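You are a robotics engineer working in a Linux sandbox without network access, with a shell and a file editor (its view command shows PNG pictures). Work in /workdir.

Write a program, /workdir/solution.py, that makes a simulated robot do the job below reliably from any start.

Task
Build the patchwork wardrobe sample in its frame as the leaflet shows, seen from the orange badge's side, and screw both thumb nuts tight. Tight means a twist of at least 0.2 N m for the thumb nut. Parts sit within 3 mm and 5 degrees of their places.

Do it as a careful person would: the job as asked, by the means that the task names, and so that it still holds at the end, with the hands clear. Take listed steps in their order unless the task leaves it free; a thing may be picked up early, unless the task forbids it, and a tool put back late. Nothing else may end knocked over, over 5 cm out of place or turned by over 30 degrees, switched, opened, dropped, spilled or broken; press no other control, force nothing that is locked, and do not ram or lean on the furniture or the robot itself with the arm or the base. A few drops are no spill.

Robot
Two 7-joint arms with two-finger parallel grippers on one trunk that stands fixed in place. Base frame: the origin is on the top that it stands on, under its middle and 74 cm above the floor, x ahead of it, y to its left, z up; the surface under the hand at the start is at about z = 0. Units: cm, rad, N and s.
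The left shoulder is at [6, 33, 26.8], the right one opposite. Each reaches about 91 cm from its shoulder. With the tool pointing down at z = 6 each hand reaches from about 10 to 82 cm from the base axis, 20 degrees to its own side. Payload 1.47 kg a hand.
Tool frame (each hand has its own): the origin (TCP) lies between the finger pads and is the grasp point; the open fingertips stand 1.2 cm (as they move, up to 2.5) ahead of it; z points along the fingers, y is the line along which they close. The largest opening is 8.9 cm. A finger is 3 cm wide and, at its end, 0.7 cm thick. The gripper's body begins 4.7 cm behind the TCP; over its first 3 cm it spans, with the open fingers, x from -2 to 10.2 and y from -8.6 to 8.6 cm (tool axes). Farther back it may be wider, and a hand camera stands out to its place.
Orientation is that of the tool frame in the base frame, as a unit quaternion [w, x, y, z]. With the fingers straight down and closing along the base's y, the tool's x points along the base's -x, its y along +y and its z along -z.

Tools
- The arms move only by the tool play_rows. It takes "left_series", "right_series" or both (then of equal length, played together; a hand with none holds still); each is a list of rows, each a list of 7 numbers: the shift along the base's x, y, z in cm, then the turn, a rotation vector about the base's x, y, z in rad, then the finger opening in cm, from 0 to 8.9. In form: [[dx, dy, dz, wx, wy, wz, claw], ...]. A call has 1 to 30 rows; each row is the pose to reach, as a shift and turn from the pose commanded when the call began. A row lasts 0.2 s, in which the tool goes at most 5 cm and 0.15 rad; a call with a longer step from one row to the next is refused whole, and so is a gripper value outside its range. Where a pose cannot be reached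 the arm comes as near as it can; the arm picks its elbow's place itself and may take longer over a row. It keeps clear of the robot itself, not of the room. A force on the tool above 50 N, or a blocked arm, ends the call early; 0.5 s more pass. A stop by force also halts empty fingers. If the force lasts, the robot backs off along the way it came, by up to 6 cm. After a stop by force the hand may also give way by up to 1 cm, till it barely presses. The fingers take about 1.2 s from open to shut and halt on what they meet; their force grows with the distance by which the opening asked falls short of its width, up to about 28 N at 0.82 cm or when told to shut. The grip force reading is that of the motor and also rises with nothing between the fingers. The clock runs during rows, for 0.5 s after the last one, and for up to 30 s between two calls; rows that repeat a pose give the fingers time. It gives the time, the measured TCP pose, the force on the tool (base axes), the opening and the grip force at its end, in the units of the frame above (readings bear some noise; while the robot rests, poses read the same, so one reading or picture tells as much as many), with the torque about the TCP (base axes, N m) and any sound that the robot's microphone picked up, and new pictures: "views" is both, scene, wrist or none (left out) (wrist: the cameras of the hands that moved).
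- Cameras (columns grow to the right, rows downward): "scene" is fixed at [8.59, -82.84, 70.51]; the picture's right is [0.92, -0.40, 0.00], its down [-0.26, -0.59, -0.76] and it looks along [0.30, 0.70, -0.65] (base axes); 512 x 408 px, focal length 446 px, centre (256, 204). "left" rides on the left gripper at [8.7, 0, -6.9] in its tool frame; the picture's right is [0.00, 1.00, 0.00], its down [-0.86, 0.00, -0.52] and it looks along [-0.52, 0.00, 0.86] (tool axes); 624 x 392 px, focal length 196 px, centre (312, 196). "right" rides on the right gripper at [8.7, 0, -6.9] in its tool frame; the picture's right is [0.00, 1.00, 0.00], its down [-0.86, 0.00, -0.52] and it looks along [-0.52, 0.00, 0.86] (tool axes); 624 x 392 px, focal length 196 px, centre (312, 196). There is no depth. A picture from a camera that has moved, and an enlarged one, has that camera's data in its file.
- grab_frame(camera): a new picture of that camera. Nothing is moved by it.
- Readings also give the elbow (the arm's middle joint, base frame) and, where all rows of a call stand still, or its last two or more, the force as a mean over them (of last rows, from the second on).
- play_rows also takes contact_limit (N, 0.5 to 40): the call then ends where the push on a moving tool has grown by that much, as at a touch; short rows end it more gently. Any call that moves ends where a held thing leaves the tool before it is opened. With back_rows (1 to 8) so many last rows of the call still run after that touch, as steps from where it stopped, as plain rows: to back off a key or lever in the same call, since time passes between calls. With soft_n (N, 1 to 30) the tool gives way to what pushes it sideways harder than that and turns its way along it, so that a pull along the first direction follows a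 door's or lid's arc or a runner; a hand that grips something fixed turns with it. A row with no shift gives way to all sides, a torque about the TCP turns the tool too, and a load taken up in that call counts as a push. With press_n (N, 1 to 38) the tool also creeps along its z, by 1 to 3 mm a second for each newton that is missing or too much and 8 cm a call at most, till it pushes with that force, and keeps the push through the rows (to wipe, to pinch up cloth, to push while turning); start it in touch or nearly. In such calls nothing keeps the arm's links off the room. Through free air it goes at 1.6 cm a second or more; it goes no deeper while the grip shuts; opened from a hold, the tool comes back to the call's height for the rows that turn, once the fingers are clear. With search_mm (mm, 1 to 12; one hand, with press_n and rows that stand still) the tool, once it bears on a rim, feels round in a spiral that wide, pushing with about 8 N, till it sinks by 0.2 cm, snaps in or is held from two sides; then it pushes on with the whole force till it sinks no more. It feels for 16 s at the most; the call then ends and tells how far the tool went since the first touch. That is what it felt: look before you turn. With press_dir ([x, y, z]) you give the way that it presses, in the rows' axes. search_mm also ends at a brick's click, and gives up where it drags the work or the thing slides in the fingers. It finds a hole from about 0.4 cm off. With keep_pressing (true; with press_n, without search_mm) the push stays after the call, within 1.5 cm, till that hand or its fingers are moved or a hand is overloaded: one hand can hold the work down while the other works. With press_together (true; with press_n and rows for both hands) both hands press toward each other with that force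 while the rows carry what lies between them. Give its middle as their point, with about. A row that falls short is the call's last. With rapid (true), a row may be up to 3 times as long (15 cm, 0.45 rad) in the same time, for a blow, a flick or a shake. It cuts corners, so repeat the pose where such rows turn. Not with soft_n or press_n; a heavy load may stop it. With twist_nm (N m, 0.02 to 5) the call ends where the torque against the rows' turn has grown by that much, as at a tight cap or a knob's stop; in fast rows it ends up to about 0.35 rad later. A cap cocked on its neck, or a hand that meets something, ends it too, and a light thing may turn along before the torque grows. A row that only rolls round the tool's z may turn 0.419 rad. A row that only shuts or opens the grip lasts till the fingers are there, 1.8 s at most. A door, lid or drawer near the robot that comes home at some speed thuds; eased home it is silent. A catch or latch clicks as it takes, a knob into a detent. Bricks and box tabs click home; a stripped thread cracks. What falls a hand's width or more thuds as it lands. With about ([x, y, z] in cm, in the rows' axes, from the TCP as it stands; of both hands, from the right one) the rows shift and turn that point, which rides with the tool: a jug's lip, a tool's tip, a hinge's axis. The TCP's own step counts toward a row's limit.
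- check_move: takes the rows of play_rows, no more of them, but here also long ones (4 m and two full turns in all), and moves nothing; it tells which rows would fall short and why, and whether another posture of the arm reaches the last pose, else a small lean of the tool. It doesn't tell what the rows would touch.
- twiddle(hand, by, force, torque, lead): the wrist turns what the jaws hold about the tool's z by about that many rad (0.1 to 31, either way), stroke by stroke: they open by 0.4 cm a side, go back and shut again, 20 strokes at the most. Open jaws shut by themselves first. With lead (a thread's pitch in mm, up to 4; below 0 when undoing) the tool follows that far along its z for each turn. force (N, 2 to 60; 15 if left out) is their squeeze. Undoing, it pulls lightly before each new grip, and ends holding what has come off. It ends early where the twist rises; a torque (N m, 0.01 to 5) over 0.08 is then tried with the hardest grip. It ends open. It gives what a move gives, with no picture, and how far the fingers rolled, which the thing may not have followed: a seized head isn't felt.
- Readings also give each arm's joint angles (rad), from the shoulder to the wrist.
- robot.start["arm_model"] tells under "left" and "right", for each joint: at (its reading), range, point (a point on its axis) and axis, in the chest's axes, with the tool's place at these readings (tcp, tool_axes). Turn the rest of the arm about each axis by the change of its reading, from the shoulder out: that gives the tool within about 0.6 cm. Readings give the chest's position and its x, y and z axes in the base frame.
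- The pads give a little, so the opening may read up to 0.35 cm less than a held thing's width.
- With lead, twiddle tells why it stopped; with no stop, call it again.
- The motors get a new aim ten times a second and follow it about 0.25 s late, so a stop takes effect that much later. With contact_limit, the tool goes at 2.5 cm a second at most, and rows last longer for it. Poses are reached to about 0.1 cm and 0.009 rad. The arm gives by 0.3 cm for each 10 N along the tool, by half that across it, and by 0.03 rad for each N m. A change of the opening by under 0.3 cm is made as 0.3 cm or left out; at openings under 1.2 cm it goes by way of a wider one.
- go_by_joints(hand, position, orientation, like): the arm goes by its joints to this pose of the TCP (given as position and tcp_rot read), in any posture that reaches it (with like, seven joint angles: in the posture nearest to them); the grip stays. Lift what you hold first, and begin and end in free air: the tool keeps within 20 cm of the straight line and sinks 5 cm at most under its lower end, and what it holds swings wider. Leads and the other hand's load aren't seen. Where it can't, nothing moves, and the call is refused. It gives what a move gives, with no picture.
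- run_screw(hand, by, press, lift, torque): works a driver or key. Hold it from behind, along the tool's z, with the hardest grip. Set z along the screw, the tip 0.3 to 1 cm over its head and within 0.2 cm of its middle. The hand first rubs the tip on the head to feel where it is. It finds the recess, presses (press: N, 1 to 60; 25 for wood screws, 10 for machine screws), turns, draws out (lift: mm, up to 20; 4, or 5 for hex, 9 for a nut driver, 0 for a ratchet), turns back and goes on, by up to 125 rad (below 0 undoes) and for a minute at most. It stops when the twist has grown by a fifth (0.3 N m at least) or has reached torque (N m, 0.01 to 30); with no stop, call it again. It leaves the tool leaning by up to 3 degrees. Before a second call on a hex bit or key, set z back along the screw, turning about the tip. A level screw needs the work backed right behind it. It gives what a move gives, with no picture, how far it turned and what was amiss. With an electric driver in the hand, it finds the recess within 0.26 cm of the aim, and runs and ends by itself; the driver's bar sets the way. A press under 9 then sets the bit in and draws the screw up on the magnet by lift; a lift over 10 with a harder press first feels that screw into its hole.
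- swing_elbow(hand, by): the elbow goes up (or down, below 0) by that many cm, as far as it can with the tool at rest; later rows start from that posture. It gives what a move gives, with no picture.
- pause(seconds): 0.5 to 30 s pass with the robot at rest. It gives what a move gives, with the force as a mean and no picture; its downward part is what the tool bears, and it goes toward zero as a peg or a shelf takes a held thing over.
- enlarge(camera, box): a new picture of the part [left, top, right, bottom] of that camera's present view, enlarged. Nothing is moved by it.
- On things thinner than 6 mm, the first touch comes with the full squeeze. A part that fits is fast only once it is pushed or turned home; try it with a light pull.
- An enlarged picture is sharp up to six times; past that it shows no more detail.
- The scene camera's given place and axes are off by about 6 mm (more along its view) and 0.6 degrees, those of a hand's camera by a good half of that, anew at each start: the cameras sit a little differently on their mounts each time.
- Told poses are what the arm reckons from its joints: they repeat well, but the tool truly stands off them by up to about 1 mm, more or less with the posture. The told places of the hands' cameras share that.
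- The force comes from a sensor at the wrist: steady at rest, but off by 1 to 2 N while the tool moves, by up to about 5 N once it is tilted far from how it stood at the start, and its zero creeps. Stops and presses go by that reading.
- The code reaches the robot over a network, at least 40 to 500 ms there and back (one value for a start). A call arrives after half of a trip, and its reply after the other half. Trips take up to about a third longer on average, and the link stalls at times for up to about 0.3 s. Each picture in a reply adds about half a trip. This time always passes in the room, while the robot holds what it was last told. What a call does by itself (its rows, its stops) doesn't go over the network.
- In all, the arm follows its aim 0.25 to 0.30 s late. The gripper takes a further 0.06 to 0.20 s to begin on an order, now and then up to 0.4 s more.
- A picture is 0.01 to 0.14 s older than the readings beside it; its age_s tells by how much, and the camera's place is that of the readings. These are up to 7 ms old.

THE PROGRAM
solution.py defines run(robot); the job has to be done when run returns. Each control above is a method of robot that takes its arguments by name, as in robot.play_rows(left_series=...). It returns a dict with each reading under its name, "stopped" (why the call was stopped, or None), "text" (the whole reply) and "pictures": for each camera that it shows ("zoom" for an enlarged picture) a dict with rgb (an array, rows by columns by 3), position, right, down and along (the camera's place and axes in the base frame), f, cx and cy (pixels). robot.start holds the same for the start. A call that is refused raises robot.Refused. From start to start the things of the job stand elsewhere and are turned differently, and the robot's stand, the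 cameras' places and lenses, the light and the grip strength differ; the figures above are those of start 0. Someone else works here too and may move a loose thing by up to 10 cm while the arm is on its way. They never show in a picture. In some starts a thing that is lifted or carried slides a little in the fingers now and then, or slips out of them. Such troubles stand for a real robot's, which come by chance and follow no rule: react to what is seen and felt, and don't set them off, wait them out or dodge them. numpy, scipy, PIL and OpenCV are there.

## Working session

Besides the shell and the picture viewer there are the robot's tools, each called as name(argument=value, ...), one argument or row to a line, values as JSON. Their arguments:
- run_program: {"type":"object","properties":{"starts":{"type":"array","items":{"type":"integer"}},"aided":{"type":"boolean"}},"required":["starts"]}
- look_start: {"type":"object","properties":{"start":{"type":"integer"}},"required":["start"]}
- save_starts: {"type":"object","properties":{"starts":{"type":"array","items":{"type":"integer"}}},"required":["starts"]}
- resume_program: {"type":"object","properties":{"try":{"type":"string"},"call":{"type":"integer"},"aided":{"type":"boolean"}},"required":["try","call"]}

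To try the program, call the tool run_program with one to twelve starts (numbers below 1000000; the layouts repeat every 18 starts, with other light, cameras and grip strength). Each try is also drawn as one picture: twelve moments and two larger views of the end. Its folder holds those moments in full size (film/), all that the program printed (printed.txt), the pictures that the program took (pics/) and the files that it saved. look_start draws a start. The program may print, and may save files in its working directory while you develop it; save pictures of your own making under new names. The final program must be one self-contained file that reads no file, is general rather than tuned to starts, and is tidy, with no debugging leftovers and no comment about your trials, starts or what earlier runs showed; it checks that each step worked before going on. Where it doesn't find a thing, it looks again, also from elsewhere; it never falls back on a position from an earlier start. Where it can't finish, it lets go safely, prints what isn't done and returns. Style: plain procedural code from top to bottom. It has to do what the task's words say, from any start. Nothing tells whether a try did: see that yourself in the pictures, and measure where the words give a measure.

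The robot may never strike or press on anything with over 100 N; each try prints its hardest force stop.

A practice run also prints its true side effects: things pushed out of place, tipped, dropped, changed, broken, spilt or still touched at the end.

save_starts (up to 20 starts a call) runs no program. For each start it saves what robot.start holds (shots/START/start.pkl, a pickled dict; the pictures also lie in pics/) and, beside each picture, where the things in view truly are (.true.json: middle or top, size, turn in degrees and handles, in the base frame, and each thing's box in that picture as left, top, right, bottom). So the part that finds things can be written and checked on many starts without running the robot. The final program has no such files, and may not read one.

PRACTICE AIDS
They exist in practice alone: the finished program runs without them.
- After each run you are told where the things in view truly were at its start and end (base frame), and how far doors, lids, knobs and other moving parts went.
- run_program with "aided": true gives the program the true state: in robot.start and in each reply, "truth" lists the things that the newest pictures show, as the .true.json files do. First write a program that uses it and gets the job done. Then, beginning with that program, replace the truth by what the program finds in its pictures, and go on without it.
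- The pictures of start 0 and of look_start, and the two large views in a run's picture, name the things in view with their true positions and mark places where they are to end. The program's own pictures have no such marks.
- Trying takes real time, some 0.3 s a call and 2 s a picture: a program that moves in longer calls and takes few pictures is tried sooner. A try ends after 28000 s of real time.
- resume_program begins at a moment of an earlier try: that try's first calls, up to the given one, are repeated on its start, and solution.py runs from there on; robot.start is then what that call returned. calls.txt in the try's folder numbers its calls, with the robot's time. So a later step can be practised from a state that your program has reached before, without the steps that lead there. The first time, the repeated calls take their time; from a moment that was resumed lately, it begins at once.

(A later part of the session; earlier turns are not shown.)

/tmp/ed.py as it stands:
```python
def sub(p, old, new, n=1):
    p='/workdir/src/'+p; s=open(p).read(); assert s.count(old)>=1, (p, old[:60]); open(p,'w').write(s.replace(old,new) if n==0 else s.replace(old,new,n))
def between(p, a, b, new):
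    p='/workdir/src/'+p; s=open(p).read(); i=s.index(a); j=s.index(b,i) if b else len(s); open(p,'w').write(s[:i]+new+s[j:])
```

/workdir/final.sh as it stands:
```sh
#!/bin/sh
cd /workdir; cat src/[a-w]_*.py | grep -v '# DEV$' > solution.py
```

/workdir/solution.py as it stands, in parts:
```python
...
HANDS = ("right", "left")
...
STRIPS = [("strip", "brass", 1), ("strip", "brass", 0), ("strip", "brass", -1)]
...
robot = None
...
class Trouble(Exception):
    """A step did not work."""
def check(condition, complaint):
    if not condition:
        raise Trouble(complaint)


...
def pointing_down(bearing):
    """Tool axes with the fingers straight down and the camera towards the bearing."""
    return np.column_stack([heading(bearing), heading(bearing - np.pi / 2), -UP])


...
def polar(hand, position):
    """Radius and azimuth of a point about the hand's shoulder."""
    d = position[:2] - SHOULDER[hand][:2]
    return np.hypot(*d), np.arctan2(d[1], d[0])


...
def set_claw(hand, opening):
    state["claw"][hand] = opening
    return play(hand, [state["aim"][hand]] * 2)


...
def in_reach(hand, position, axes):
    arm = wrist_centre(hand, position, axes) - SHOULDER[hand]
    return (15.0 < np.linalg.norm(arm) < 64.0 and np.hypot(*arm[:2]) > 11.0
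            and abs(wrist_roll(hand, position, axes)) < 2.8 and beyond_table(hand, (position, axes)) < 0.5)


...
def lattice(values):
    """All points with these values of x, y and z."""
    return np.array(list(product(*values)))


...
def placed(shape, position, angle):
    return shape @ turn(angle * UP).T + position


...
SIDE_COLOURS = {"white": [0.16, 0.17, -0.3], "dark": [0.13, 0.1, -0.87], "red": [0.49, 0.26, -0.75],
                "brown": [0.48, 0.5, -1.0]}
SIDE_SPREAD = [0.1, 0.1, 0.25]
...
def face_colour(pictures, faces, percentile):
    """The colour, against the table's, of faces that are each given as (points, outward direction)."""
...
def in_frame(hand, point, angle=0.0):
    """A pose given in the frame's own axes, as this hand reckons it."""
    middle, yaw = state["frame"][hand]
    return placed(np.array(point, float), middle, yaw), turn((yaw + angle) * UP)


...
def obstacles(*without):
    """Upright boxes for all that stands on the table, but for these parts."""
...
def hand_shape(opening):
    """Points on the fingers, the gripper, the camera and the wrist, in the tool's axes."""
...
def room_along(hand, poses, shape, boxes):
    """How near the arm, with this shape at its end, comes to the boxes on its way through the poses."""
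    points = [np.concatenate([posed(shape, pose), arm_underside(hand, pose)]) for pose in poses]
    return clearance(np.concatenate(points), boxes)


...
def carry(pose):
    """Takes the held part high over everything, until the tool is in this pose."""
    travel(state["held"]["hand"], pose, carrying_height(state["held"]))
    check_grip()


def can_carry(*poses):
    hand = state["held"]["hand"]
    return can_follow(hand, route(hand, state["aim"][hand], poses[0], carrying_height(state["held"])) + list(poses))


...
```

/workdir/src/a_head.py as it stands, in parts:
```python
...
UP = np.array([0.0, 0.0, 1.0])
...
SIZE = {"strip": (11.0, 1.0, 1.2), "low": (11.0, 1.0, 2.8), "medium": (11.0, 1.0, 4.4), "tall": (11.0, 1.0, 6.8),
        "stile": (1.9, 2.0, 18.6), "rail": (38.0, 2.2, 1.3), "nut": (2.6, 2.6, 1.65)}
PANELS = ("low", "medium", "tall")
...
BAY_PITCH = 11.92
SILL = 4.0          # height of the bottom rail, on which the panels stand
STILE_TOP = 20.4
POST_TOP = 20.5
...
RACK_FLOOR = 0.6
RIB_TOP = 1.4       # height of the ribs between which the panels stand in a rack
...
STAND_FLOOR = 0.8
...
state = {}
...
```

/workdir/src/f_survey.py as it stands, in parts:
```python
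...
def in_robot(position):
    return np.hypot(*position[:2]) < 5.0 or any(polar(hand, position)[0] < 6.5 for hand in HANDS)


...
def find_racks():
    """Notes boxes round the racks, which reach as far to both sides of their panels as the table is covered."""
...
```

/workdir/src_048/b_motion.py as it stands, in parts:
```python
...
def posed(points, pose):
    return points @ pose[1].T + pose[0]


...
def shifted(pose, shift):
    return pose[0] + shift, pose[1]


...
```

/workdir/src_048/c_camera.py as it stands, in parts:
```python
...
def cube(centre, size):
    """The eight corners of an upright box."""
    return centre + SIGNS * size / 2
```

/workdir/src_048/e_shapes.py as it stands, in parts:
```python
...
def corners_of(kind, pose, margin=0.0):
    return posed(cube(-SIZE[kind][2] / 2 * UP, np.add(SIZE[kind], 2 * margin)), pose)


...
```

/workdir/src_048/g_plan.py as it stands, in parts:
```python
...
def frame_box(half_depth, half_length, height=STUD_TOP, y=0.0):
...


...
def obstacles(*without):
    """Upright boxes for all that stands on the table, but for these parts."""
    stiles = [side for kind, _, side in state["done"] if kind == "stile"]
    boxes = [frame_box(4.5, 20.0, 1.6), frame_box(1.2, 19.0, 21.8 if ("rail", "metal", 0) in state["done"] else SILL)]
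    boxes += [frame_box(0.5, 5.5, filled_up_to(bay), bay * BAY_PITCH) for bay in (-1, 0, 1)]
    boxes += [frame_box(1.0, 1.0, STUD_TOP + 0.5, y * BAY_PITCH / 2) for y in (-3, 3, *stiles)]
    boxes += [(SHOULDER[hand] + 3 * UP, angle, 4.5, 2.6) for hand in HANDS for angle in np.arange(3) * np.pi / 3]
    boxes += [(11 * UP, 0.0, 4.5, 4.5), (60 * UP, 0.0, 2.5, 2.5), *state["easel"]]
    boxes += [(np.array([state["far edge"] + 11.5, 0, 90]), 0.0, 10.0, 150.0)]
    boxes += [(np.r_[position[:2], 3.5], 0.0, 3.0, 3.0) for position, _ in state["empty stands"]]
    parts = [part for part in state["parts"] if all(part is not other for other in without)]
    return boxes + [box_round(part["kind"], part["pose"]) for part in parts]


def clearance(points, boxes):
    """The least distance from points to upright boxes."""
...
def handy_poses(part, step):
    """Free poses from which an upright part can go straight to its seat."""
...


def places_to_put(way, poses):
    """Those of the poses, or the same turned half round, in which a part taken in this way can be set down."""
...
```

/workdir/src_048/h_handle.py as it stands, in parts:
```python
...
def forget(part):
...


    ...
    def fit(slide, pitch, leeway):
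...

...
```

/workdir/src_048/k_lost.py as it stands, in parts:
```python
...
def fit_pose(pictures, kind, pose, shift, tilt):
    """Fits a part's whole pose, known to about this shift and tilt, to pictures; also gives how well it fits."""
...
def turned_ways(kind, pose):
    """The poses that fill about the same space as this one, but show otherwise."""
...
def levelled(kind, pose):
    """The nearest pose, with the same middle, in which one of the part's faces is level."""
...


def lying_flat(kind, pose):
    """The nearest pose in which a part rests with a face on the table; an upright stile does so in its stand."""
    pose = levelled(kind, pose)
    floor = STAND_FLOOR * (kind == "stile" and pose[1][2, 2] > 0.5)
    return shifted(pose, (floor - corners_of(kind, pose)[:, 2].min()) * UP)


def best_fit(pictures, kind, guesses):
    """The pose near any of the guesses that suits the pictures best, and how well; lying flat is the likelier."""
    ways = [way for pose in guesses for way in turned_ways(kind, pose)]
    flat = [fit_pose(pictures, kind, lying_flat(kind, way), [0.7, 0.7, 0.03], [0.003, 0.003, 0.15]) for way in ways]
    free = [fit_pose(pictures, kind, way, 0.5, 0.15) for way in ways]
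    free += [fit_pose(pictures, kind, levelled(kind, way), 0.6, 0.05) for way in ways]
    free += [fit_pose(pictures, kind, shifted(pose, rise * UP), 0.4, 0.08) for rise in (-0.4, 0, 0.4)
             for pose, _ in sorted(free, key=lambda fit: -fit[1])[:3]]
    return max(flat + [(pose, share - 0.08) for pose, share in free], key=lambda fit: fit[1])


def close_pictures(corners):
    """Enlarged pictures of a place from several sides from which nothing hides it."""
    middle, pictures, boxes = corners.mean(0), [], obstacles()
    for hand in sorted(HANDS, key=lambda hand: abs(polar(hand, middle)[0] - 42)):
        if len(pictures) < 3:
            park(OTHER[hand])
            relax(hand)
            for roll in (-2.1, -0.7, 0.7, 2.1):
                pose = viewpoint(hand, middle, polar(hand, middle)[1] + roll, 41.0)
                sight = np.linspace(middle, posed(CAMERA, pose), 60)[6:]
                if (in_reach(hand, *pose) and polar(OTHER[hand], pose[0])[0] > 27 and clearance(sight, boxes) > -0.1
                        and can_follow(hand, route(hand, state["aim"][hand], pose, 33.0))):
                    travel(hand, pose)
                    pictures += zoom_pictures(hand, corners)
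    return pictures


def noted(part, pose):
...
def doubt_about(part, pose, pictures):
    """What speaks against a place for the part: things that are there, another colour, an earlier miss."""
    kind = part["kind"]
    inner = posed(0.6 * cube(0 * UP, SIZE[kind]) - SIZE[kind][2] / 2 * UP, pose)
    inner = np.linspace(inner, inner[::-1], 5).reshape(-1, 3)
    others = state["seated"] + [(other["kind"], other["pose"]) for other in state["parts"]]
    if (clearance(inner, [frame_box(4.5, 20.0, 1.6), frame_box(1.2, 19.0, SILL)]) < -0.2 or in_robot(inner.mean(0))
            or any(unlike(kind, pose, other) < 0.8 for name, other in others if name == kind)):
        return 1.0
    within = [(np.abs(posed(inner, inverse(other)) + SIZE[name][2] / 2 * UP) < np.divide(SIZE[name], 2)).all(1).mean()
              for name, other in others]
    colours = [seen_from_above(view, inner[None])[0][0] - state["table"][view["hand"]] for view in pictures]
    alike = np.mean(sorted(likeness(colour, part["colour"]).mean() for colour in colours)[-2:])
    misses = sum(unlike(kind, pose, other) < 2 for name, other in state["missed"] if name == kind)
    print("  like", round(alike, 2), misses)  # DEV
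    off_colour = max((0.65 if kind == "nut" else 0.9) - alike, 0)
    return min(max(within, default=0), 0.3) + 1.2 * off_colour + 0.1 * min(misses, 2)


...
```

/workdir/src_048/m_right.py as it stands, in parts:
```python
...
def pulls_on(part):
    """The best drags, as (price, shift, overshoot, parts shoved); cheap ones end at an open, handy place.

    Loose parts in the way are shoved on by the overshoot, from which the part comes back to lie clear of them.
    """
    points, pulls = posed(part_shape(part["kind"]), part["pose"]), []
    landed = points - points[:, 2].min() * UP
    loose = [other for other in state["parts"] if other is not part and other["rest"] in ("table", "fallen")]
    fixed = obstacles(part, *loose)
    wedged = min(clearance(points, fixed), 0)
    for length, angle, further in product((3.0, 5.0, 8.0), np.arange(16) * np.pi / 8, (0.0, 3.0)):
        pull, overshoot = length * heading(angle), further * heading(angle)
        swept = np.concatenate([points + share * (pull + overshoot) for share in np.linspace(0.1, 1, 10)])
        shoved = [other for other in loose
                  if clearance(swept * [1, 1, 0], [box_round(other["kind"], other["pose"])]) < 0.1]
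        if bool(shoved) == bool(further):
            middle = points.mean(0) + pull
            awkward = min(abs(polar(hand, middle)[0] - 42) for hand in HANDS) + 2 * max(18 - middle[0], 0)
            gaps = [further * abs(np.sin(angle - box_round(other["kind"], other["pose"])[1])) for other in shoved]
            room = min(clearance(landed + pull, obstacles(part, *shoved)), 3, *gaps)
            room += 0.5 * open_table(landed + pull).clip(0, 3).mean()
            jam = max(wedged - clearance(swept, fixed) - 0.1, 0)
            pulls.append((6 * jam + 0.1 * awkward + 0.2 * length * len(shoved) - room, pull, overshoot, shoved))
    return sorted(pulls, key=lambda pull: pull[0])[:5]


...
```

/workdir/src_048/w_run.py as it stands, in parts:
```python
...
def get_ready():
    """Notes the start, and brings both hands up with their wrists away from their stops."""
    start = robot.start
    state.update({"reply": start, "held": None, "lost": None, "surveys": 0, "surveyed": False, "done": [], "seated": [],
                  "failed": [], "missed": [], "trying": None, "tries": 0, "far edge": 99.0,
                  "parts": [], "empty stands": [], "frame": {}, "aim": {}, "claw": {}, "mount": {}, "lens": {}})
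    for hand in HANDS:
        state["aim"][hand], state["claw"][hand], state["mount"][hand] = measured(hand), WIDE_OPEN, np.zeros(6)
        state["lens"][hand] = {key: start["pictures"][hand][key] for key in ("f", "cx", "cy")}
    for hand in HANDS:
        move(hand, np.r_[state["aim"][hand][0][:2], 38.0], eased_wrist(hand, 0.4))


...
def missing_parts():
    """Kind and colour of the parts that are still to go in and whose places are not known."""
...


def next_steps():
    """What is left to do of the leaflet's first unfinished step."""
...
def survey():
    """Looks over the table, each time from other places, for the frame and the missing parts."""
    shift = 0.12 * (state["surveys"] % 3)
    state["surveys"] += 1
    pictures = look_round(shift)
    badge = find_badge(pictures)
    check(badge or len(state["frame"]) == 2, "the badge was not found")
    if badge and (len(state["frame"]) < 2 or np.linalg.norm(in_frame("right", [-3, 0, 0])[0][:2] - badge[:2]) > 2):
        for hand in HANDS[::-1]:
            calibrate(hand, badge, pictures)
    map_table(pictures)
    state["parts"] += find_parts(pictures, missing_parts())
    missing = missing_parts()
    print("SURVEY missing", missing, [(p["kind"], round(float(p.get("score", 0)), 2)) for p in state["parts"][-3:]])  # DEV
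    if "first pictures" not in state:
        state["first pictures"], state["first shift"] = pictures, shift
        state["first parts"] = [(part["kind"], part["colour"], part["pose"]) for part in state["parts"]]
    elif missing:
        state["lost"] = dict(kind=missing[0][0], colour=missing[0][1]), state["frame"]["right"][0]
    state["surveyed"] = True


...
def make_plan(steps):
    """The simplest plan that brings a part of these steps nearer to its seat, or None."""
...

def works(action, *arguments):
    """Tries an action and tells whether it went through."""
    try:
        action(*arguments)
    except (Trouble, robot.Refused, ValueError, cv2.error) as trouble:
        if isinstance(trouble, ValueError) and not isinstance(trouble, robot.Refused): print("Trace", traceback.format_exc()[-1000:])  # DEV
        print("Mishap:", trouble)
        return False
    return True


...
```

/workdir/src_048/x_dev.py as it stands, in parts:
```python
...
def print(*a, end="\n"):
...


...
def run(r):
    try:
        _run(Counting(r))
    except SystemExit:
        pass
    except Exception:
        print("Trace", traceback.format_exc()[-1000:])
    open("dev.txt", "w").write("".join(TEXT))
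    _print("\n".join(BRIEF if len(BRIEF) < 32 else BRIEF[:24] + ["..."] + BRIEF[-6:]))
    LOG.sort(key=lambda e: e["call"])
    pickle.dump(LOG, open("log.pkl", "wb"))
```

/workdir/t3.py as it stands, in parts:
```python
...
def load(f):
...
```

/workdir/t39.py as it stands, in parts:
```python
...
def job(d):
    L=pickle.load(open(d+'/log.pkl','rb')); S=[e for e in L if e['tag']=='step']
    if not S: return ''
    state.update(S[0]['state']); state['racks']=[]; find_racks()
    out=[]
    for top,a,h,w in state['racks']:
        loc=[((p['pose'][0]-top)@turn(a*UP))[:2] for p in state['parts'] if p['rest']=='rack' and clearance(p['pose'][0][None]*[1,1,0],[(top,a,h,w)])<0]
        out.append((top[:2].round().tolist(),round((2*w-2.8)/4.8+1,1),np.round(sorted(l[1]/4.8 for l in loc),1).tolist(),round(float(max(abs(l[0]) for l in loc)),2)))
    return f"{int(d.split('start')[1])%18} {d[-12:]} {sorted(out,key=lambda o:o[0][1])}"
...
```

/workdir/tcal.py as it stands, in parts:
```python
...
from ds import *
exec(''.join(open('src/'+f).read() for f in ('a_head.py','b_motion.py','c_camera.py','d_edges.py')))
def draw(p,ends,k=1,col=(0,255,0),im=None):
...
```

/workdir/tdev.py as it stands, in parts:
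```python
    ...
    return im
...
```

```bash
cd /workdir; python3 - <<'E'
from ed import *
sub('g_plan.py','''*state["easel"]]
''','''*state["easel"], *state["racks"]]
''')
sub('w_run.py','''                  "failed": [], "missed": [], "trying": None, "tries": 0, "far edge": 99.0,
''','''                  "failed": [], "missed": [], "trying": None, "tries": 0, "far edge": 99.0, "racks": [],
''')
sub('w_run.py','''    missing = missing_parts()
    print("SURVEY''','''    find_racks()
    missing = missing_parts()
    print("SURVEY''')
between('k_lost.py','def lying_flat(','def close_pictures(','''def lying_flat(kind, pose):
    """The nearest poses in which a part rests with a face on the table, or on what stands there under its middle."""
    pose = levelled(kind, pose)
    corners, floors = corners_of(kind, pose), [STAND_FLOOR * (kind == "stile" and pose[1][2, 2] > 0.5)]
    under = corners.mean(0)[None] * [1, 1, 0]
    floors += [RACK_FLOOR, RIB_TOP] * int(clearance(under, state["racks"]) < 0)
    floors += [PLATE_TOP] * int(clearance(under, [frame_box(4.5, 20.0)]) < 0)
    return [shifted(pose, (floor - corners[:, 2].min()) * UP) for floor in floors]


def inner_points(kind, pose):
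    corners = posed(0.6 * cube(0 * UP, SIZE[kind]) - SIZE[kind][2] / 2 * UP, pose)
    return np.linspace(corners, corners[::-1], 5).reshape(-1, 3)


def is_sunk(kind, pose):
    """Whether a part in this pose would be inside the frame's base or a rack, whose ribs show much like a panel."""
    inner = inner_points(kind, pose)
    return (clearance(inner, [frame_box(4.5, 20.0, PLATE_TOP), frame_box(1.2, 19.0, SILL)]) < -0.2
            or clearance(inner.mean(0)[None] + 0.4 * (kind not in PANELS) * UP, state["racks"]) < -0.1)


def best_fit(pictures, kind, guesses):
    """The pose near any of the guesses that suits the pictures best, and how well; lying flat is the likelier."""
    ways = [way for pose in guesses for way in turned_ways(kind, pose)]
    flat = [fit_pose(pictures, kind, pose, [0.7, 0.7, 0.03], [0.003, 0.003, 0.15])
            for way in ways for pose in lying_flat(kind, way)]
    free = [fit_pose(pictures, kind, way, 0.5, 0.15) for way in ways]
    free += [fit_pose(pictures, kind, levelled(kind, way), 0.6, 0.05) for way in ways]
    free += [fit_pose(pictures, kind, shifted(pose, rise * UP), 0.4, 0.08) for rise in (-0.4, 0, 0.4)
             for pose, _ in sorted(free, key=lambda fit: -fit[1])[:3]]
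    return max(flat + [(pose, share - 0.08) for pose, share in free], key=lambda fit: fit[1] - is_sunk(kind, fit[0]))


''')
sub('k_lost.py','''    kind = part["kind"]
    inner = posed(0.6 * cube(0 * UP, SIZE[kind]) - SIZE[kind][2] / 2 * UP, pose)
    inner = np.linspace(inner, inner[::-1], 5).reshape(-1, 3)
''','''    kind, inner = part["kind"], inner_points(part["kind"], pose)
''')
sub('k_lost.py','''    if (clearance(inner, [frame_box(4.5, 20.0, 1.6), frame_box(1.2, 19.0, SILL)]) < -0.2 or in_robot(inner.mean(0))
''','''    if (is_sunk(kind, pose) or in_robot(inner.mean(0))
''')
sub('a_head.py','''SILL = 4.0 ''','''PLATE_TOP = 1.6
SILL = 4.0 ''')
sub('g_plan.py','''    boxes = [frame_box(4.5, 20.0, 1.6), frame_box(1.2, 19.0, 21.8 if ("rail", "metal", 0) in state["done"] else SILL)]
''','''    closed = ("rail", "metal", 0) in state["done"]
    boxes = [frame_box(4.5, 20.0, PLATE_TOP), frame_box(1.2, 19.0, POST_TOP + SIZE["rail"][2] if closed else SILL)]
''')
sub('m_right.py','''    Loose parts in the way are shoved on by the overshoot, from which the part comes back to lie clear of them.
''','''    Loose parts in the way are shoved on by the overshoot, from which the part comes back to lie clear of them.
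    What lies down between a rack's ribs can only go along them.
''')
sub('m_right.py','''    for length, angle, further in product((3.0, 5.0, 8.0), np.arange(16) * np.pi / 8, (0.0, 3.0)):
''','''    along_ribs = [rack[1] + back for rack in state["racks"] if clearance(points, [rack]) < -0.4 for back in (0, np.pi)]
    for length, angle, further in product((3.0, 5.0, 8.0), along_ribs or np.arange(16) * np.pi / 8, (0.0, 3.0)):
''')
E
cat t14.py; cat layouts.txt | head -3; cat t27.py
```

```text
from ov import *
# offline: detection + planning on logged surveys
import tdev; tdev.can_take=lambda *a:True
for run in sys.argv[1:]:
    t=time.time(); d,L=getlog(run); e=[e for e in L if e['tag']=='find_parts'][0]; state.update(e['state']); state.update(failed=[],seated=[],held=None)
    f=f'/tmp/v{run}.pkl'
    if glob.glob(f): state.update(pickle.load(open(f,'rb')))
    else:
        P=[withrgb(d,p) for p in e['pictures']]; map_table(P)
        state['parts']=[]; state['parts']+=find_parts(P,missing_parts()); print('miss',missing_parts())
        pickle.dump({k:state[k] for k in ('parts','far edge','easel','free spots','room','bare','table')},open(f,'wb'))
    txt=f"{run[4:]} spots {len(state['free spots'])}:"
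    while next_steps():
        p=make_plan(next_steps())
        if not p: txt+=f" FAIL{next_steps()}"; break
        part,step=p['part'],p['step']; forget(part)
        if 'seat' in p:
            txt+=f" {step[0][:2]}{p['hand'][0].upper()}{p['cost']:.1f}"+'~'*bool(p['opening']>3.3 and step[0] in BARS)
            state['done'].append(step)
            if step[0]=='stile': state['empty stands'].append(part['pose'])
        else:
            pose=next(places_to_put(p,handy_poses(part,step)))
            txt+=f" [{part['kind']}{part['pose'][0][:2].round()}->{pose[0][:2].round()} {p['hand'][0]} {np.arcsin(p['holding'][1][0,2]):.2f} {p['cost']:.1f}]"
            state['parts'].append(dict(part,pose=pose,rest='table'))
    print(txt,round(time.time()-t))
034_start126 034_start127 019_start38 023_start57 034_start130 019_start41 034_start132 034_start133 018_start26 034_start135 023_start64 024_start65 018_start30 034_start139 018_start32 024_start69 024_start70 034_start143
# t27.py RUN CALL : overlay of best_fit
from ov import *
d,L=getlog(sys.argv[1]); e=[e for e in L if e['tag']=='best_fit' and e['call']==int(sys.argv[2])][0]
state.update(e['state']); P=[withrgb(d,p) for p in e['pictures']]; _,kind,G=e['args']
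for g in G[:3]:
  for w in turned_ways(kind,g):
    pose,share=fit_pose(P,kind,w,0.5,0.15); print(corners_of(kind,pose).mean(0).round(2),pose[1][:,2].round(2),pose[1][2].round(2),round(share,2))
pose,share=best_fit(P,kind,G); print('best',corners_of(kind,pose).mean(0).round(2),pose[1][:,2].round(2),pose[1][2].round(2),round(share,2))
ims=[draw(p,project(p,posed(part_seen_from(kind,(p['position']-pose[0])@pose[1]),pose))) for p in P]
mont(ims,2,'/tmp/a.png',1)
```

```bash
cd /workdir; cat > t40.py <<'E'
# planner on logged first steps, with and without racks
from ov import *
import os,copy,tdev; tdev.can_take=lambda *a:True
from multiprocessing import Pool
def job(a):
    d,racks=a; t=time.time()
    S=[e for e in pickle.load(open(d+'/log.pkl','rb')) if e['tag']=='step']; state.update(copy.deepcopy(S[0]['state'])); state['racks']=[]
    if racks: find_racks()
    txt=f"{int(d.split('start')[1])%18} {racks} "; worst=0
    while next_steps():
        p=make_plan(next_steps())
        if not p: txt+=f" FAIL{next_steps()}"; break
        part,step=p['part'],p['step']; forget(part)
        if 'seat' in p:
            worst=max(worst,p['cost']); state['done'].append(step)
            if step[0]=='stile': state['empty stands'].append(part['pose'])
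        else:
            pose=next(places_to_put(p,handy_poses(part,step)))
            txt+=f" [{part['kind']}{part['pose'][0][:2].round()}->{pose[0][:2].round()} {p['cost']:.1f}]"
            state['parts'].append(dict(part,pose=pose,rest='table'))
    return f"{txt} worst {worst:.1f} t {time.time()-t:.0f}"
ds={int(d.split('start')[1])%18:d for d in sorted(glob.glob('/workdir/runs/0[34]*')) if os.path.exists(d+'/log.pkl') and d.split('/')[-1][:3] in ('034','039','047')}
with Pool(os.cpu_count()) as pool:
    for r in pool.imap(job,[(ds[k],r) for k in sorted(ds) for r in (0,1)]): print(r,flush=True)
E
nproc; OMP_NUM_THREADS=1 timeout 560 python3 t40.py 2>&1 | cut -c1-220
```

```text
2
0 0  [strip[  8. -19.]->[17. -0.] 5.5] [low[10. 17.]->[17. -0.] 2.3] worst 2.2 t 41
0 1  [strip[  8. -19.]->[17. -0.] 5.5] [low[10. 17.]->[17. -0.] 2.3] worst 2.2 t 42
1 0  [strip[ 9. 21.]->[20. -2.] 3.3] [strip[  0. -16.]->[20. -2.] 2.0] [nut[18. 45.]->[20. -2.] 1.5] worst 2.4 t 53
1 1  [strip[ 9. 21.]->[20. -2.] 3.3] [strip[  0. -16.]->[20. -2.] 2.0] [nut[18. 45.]->[20. -2.] 1.5] worst 2.4 t 54
2 0  [strip[ 46. -49.]->[17. -0.] 1.8] [strip[ 10. -43.]->[17. -0.] 2.6] [strip[  8. -19.]->[17. -0.] 1.4] worst 1.9 t 39
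2 1  [strip[ 46. -49.]->[14. -0.] 1.8] [strip[ 10. -43.]->[14. -0.] 2.6] [strip[  8. -19.]->[17. -0.] 1.4] worst 1.9 t 39
3 0  [low[ 17. -44.]->[11. -1.] 1.7] worst 2.8 t 21
3 1  [low[ 17. -44.]->[11. -1.] 1.7] worst 2.8 t 22
4 0  worst 2.1 t 16
4 1  worst 2.1 t 17
5 0  worst 4.5 t 15
5 1  worst 4.5 t 15
6 0  [medium[ 26. -35.]->[23. -1.] 2.2] [strip[ 10. -21.]->[23. -1.] 2.6] [nut[ 20. -49.]->[23. -1.] 1.2] worst 1.9 t 39
6 1  [medium[ 26. -35.]->[23. -1.] 2.2] [strip[ 10. -21.]->[23. -1.] 2.6] [nut[ 20. -49.]->[23. -1.] 1.2] worst 1.9 t 40
7 0  [low[18. 38.]->[17.  3.] 1.8] worst 2.5 t 27
7 1  [low[18. 38.]->[17.  3.] 1.8] worst 2.5 t 28
8 0  [low[21. 48.]->[17.  6.] 1.3] worst 2.7 t 26
8 1  [low[21. 48.]->[17.  6.] 1.3] worst 2.7 t 26
9 0  [low[20. 42.]->[44.  1.] 1.8] [strip[ 6. 12.]->[41.  1.] 2.9] [strip[  8. -12.]->[41.  1.] 1.0] [low[ 9. 25.]->[41.  1.] 1.6] [nut[  6. -18.]->[41.  1.] 1.9] worst 2.1 t 51
9 1  [low[20. 42.]->[44.  1.] 1.8] [strip[ 6. 12.]->[41.  1.] 2.9] [strip[  8. -12.]->[41.  1.] 1.0] [low[ 9. 25.]->[41.  1.] 1.6] [nut[  6. -18.]->[41.  1.] 1.9] worst 2.1 t 53
10 0  [low[21. 46.]->[ 26. -17.] 1.3] [nut[ 21. -48.]->[17.  4.] 1.2] [nut[21. 38.]->[17.  4.] 1.3] worst 2.4 t 44
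10 1  [low[21. 46.]->[ 26. -17.] 1.3] [nut[ 21. -48.]->[17.  4.] 1.2] [nut[21. 38.]->[17.  4.] 1.4] worst 2.4 t 47
11 0  [low[ 11. -48.]->[11. -4.] 1.5] [nut[ 50. -29.]->[11. -4.] 2.3] worst 2.6 t 33
11 1  [low[ 11. -48.]->[11. -4.] 1.5] [nut[ 50. -29.]->[11. -4.] 2.3] worst 2.6 t 33
12 0  [strip[10. 17.]->[17. -4.] 1.7] worst 2.2 t 21
12 1  [strip[10. 17.]->[17. -4.] 1.7] worst 2.2 t 21
13 0  [strip[24. 39.]->[26.  5.] 1.6] [strip[14. 47.]->[26.  5.] 1.6] [nut[19. 34.]->[26.  5.] 1.0] worst 1.8 t 37
13 1  [strip[24. 39.]->[23.  5.] 1.6] [strip[14. 47.]->[23.  5.] 1.6] [nut[19. 34.]->[26.  5.] 1.0] worst 1.8 t 39
14 0  [low[18. 43.]->[23. -2.] 1.8] worst 2.4 t 26
14 1  [low[18. 43.]->[23. -2.] 1.8] worst 2.4 t 26
15 0  [nut[ 50. -26.]->[23. -2.] 1.0] worst 2.5 t 25
15 1  [nut[ 50. -26.]->[23. -2.] 1.0] worst 2.5 t 26
16 0  [low[ 19. -33.]->[14.  3.] 0.9] [strip[ 22. -42.]->[14.  3.] 2.0] worst 4.1 t 22
16 1  [low[ 19. -33.]->[14.  3.] 0.9] [strip[ 22. -42.]->[14.  3.] 2.0] worst 4.1 t 23
```

```bash
cd /workdir; python3 - <<'E'
from ed import *
sub('w_run.py','''def works(action''','''def look_over():
    """Checks from the front that each panel shows the leaflet's colour in its place."""
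    frame = in_frame("right", [0, 0, 0])
    front, pictures = -frame[1][:, 0], close_pictures(posed(cube([-11, 0, 12], [24, 38, 20]), frame))
    for (kind, colour, _), (_, seat) in zip(state["done"], state["seated"]):
        if kind in PANELS:
            points = posed(lattice([np.linspace(-3, 3, 7), [0], [0.9 - SIZE[kind][2]]]), seat) + 0.5 * front
            side = face_colour(pictures, [(points, front)], 50)
            seen = min(SIDE_COLOURS, key=lambda name: np.linalg.norm((side - SIDE_COLOURS[name]) / SIDE_SPREAD))
            print("LOOK", kind, colour, seen, side.round(2))  # DEV
            check(seen == colour, f"the {kind} {colour} panel is not seen where the leaflet has it")


def works(action''')
between('w_run.py','''    for hand in HANDS:
        works(park, hand)''',None,'''    built = not next_steps() and works(look_over)
    for hand in HANDS:
        works(park, hand)
    left = [f"{colour} {kind} ({('middle', 'left', 'right')[side]})" for kind, colour, side in steps_left()]
    if built:
        print("Done: the wardrobe is built and both nuts are tight.")
    else:
        print("Not done:", ", ".join(left) or "all parts are in, but the last look did not bear out their colours")
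''')
E
cat > src/z_rack.py <<'E'
# ---- DEV drill: drops onto the racks
RNG, _set_in, COUNT = None, set_in, Counter()
ALL = [s for steps in LEAFLET for s in steps]
LEAFLET = [LEAFLET[0], LEAFLET[1], STRIPS[:1], LEAFLET[3], LEAFLET[7][:1]]


def steps_left():
    left = list(ALL)
    for step in state["done"]:
        left.remove(step)
    return left


def set_in(plan):
    global RNG
    RNG = RNG or np.random.default_rng(int(robot.start["pictures"]["scene"]["rgb"].sum()))
    n, kind, hand = len(state["done"]), plan["step"][0], plan["hand"]
    if n > 4 and COUNT[n] < {"strip": 2, "nut": 3}.get(kind, 1):
        racks = sorted(state["racks"], key=lambda r: sum(clearance(p["pose"][0][None] * [1, 1, 0], [r]) < 0 for p in state["parts"]))
        for rack in racks:
            for _ in range(6):
                p = placed(RNG.uniform(-1, 1, 3) * [3, rack[3] - 2, 0], rack[0], rack[1])
                p[2] = SIZE[kind][2] + 2 + (RNG.uniform(10, 20) if kind != "nut" else RNG.uniform(9, 14))
                pose = p, pointing_down(polar(hand, p)[1] + RNG.uniform(-2, 2))
                if in_reach(hand, *pose) and room_along(hand, [pose], hand_shape(3), obstacles()) > 3 and can_carry(pose):
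                    carry(pose); set_claw(hand, plan["opening"]); COUNT[n] += 1
                    state.update(tries=0, failed=[], trying=None); print("!INJECT", plan["step"][:2], p.round())
                    raise Trouble("injected")
    if kind == "nut":
        print("left: drill done"); raise SystemExit
    _set_in(plan)
E
sed -i 's/len(BRIEF) < 32 else BRIEF\[:24\]/len(BRIEF) < 50 else BRIEF[:42]/' src/x_dev.py
./final.sh; python3 lint.py; cat src/x_dev.py src/z_rack.py > /tmp/dev.py; ./build.sh /tmp/dev.py; python3 -c "import ast;ast.parse(open('solution.py').read())"
```

```text
unused global run
unused local run robot
{'lens': 2, 'free spots': 2, 'first parts': 2, 'first pictures': 2, 'first shift': 2, 'surveys': 2}
```

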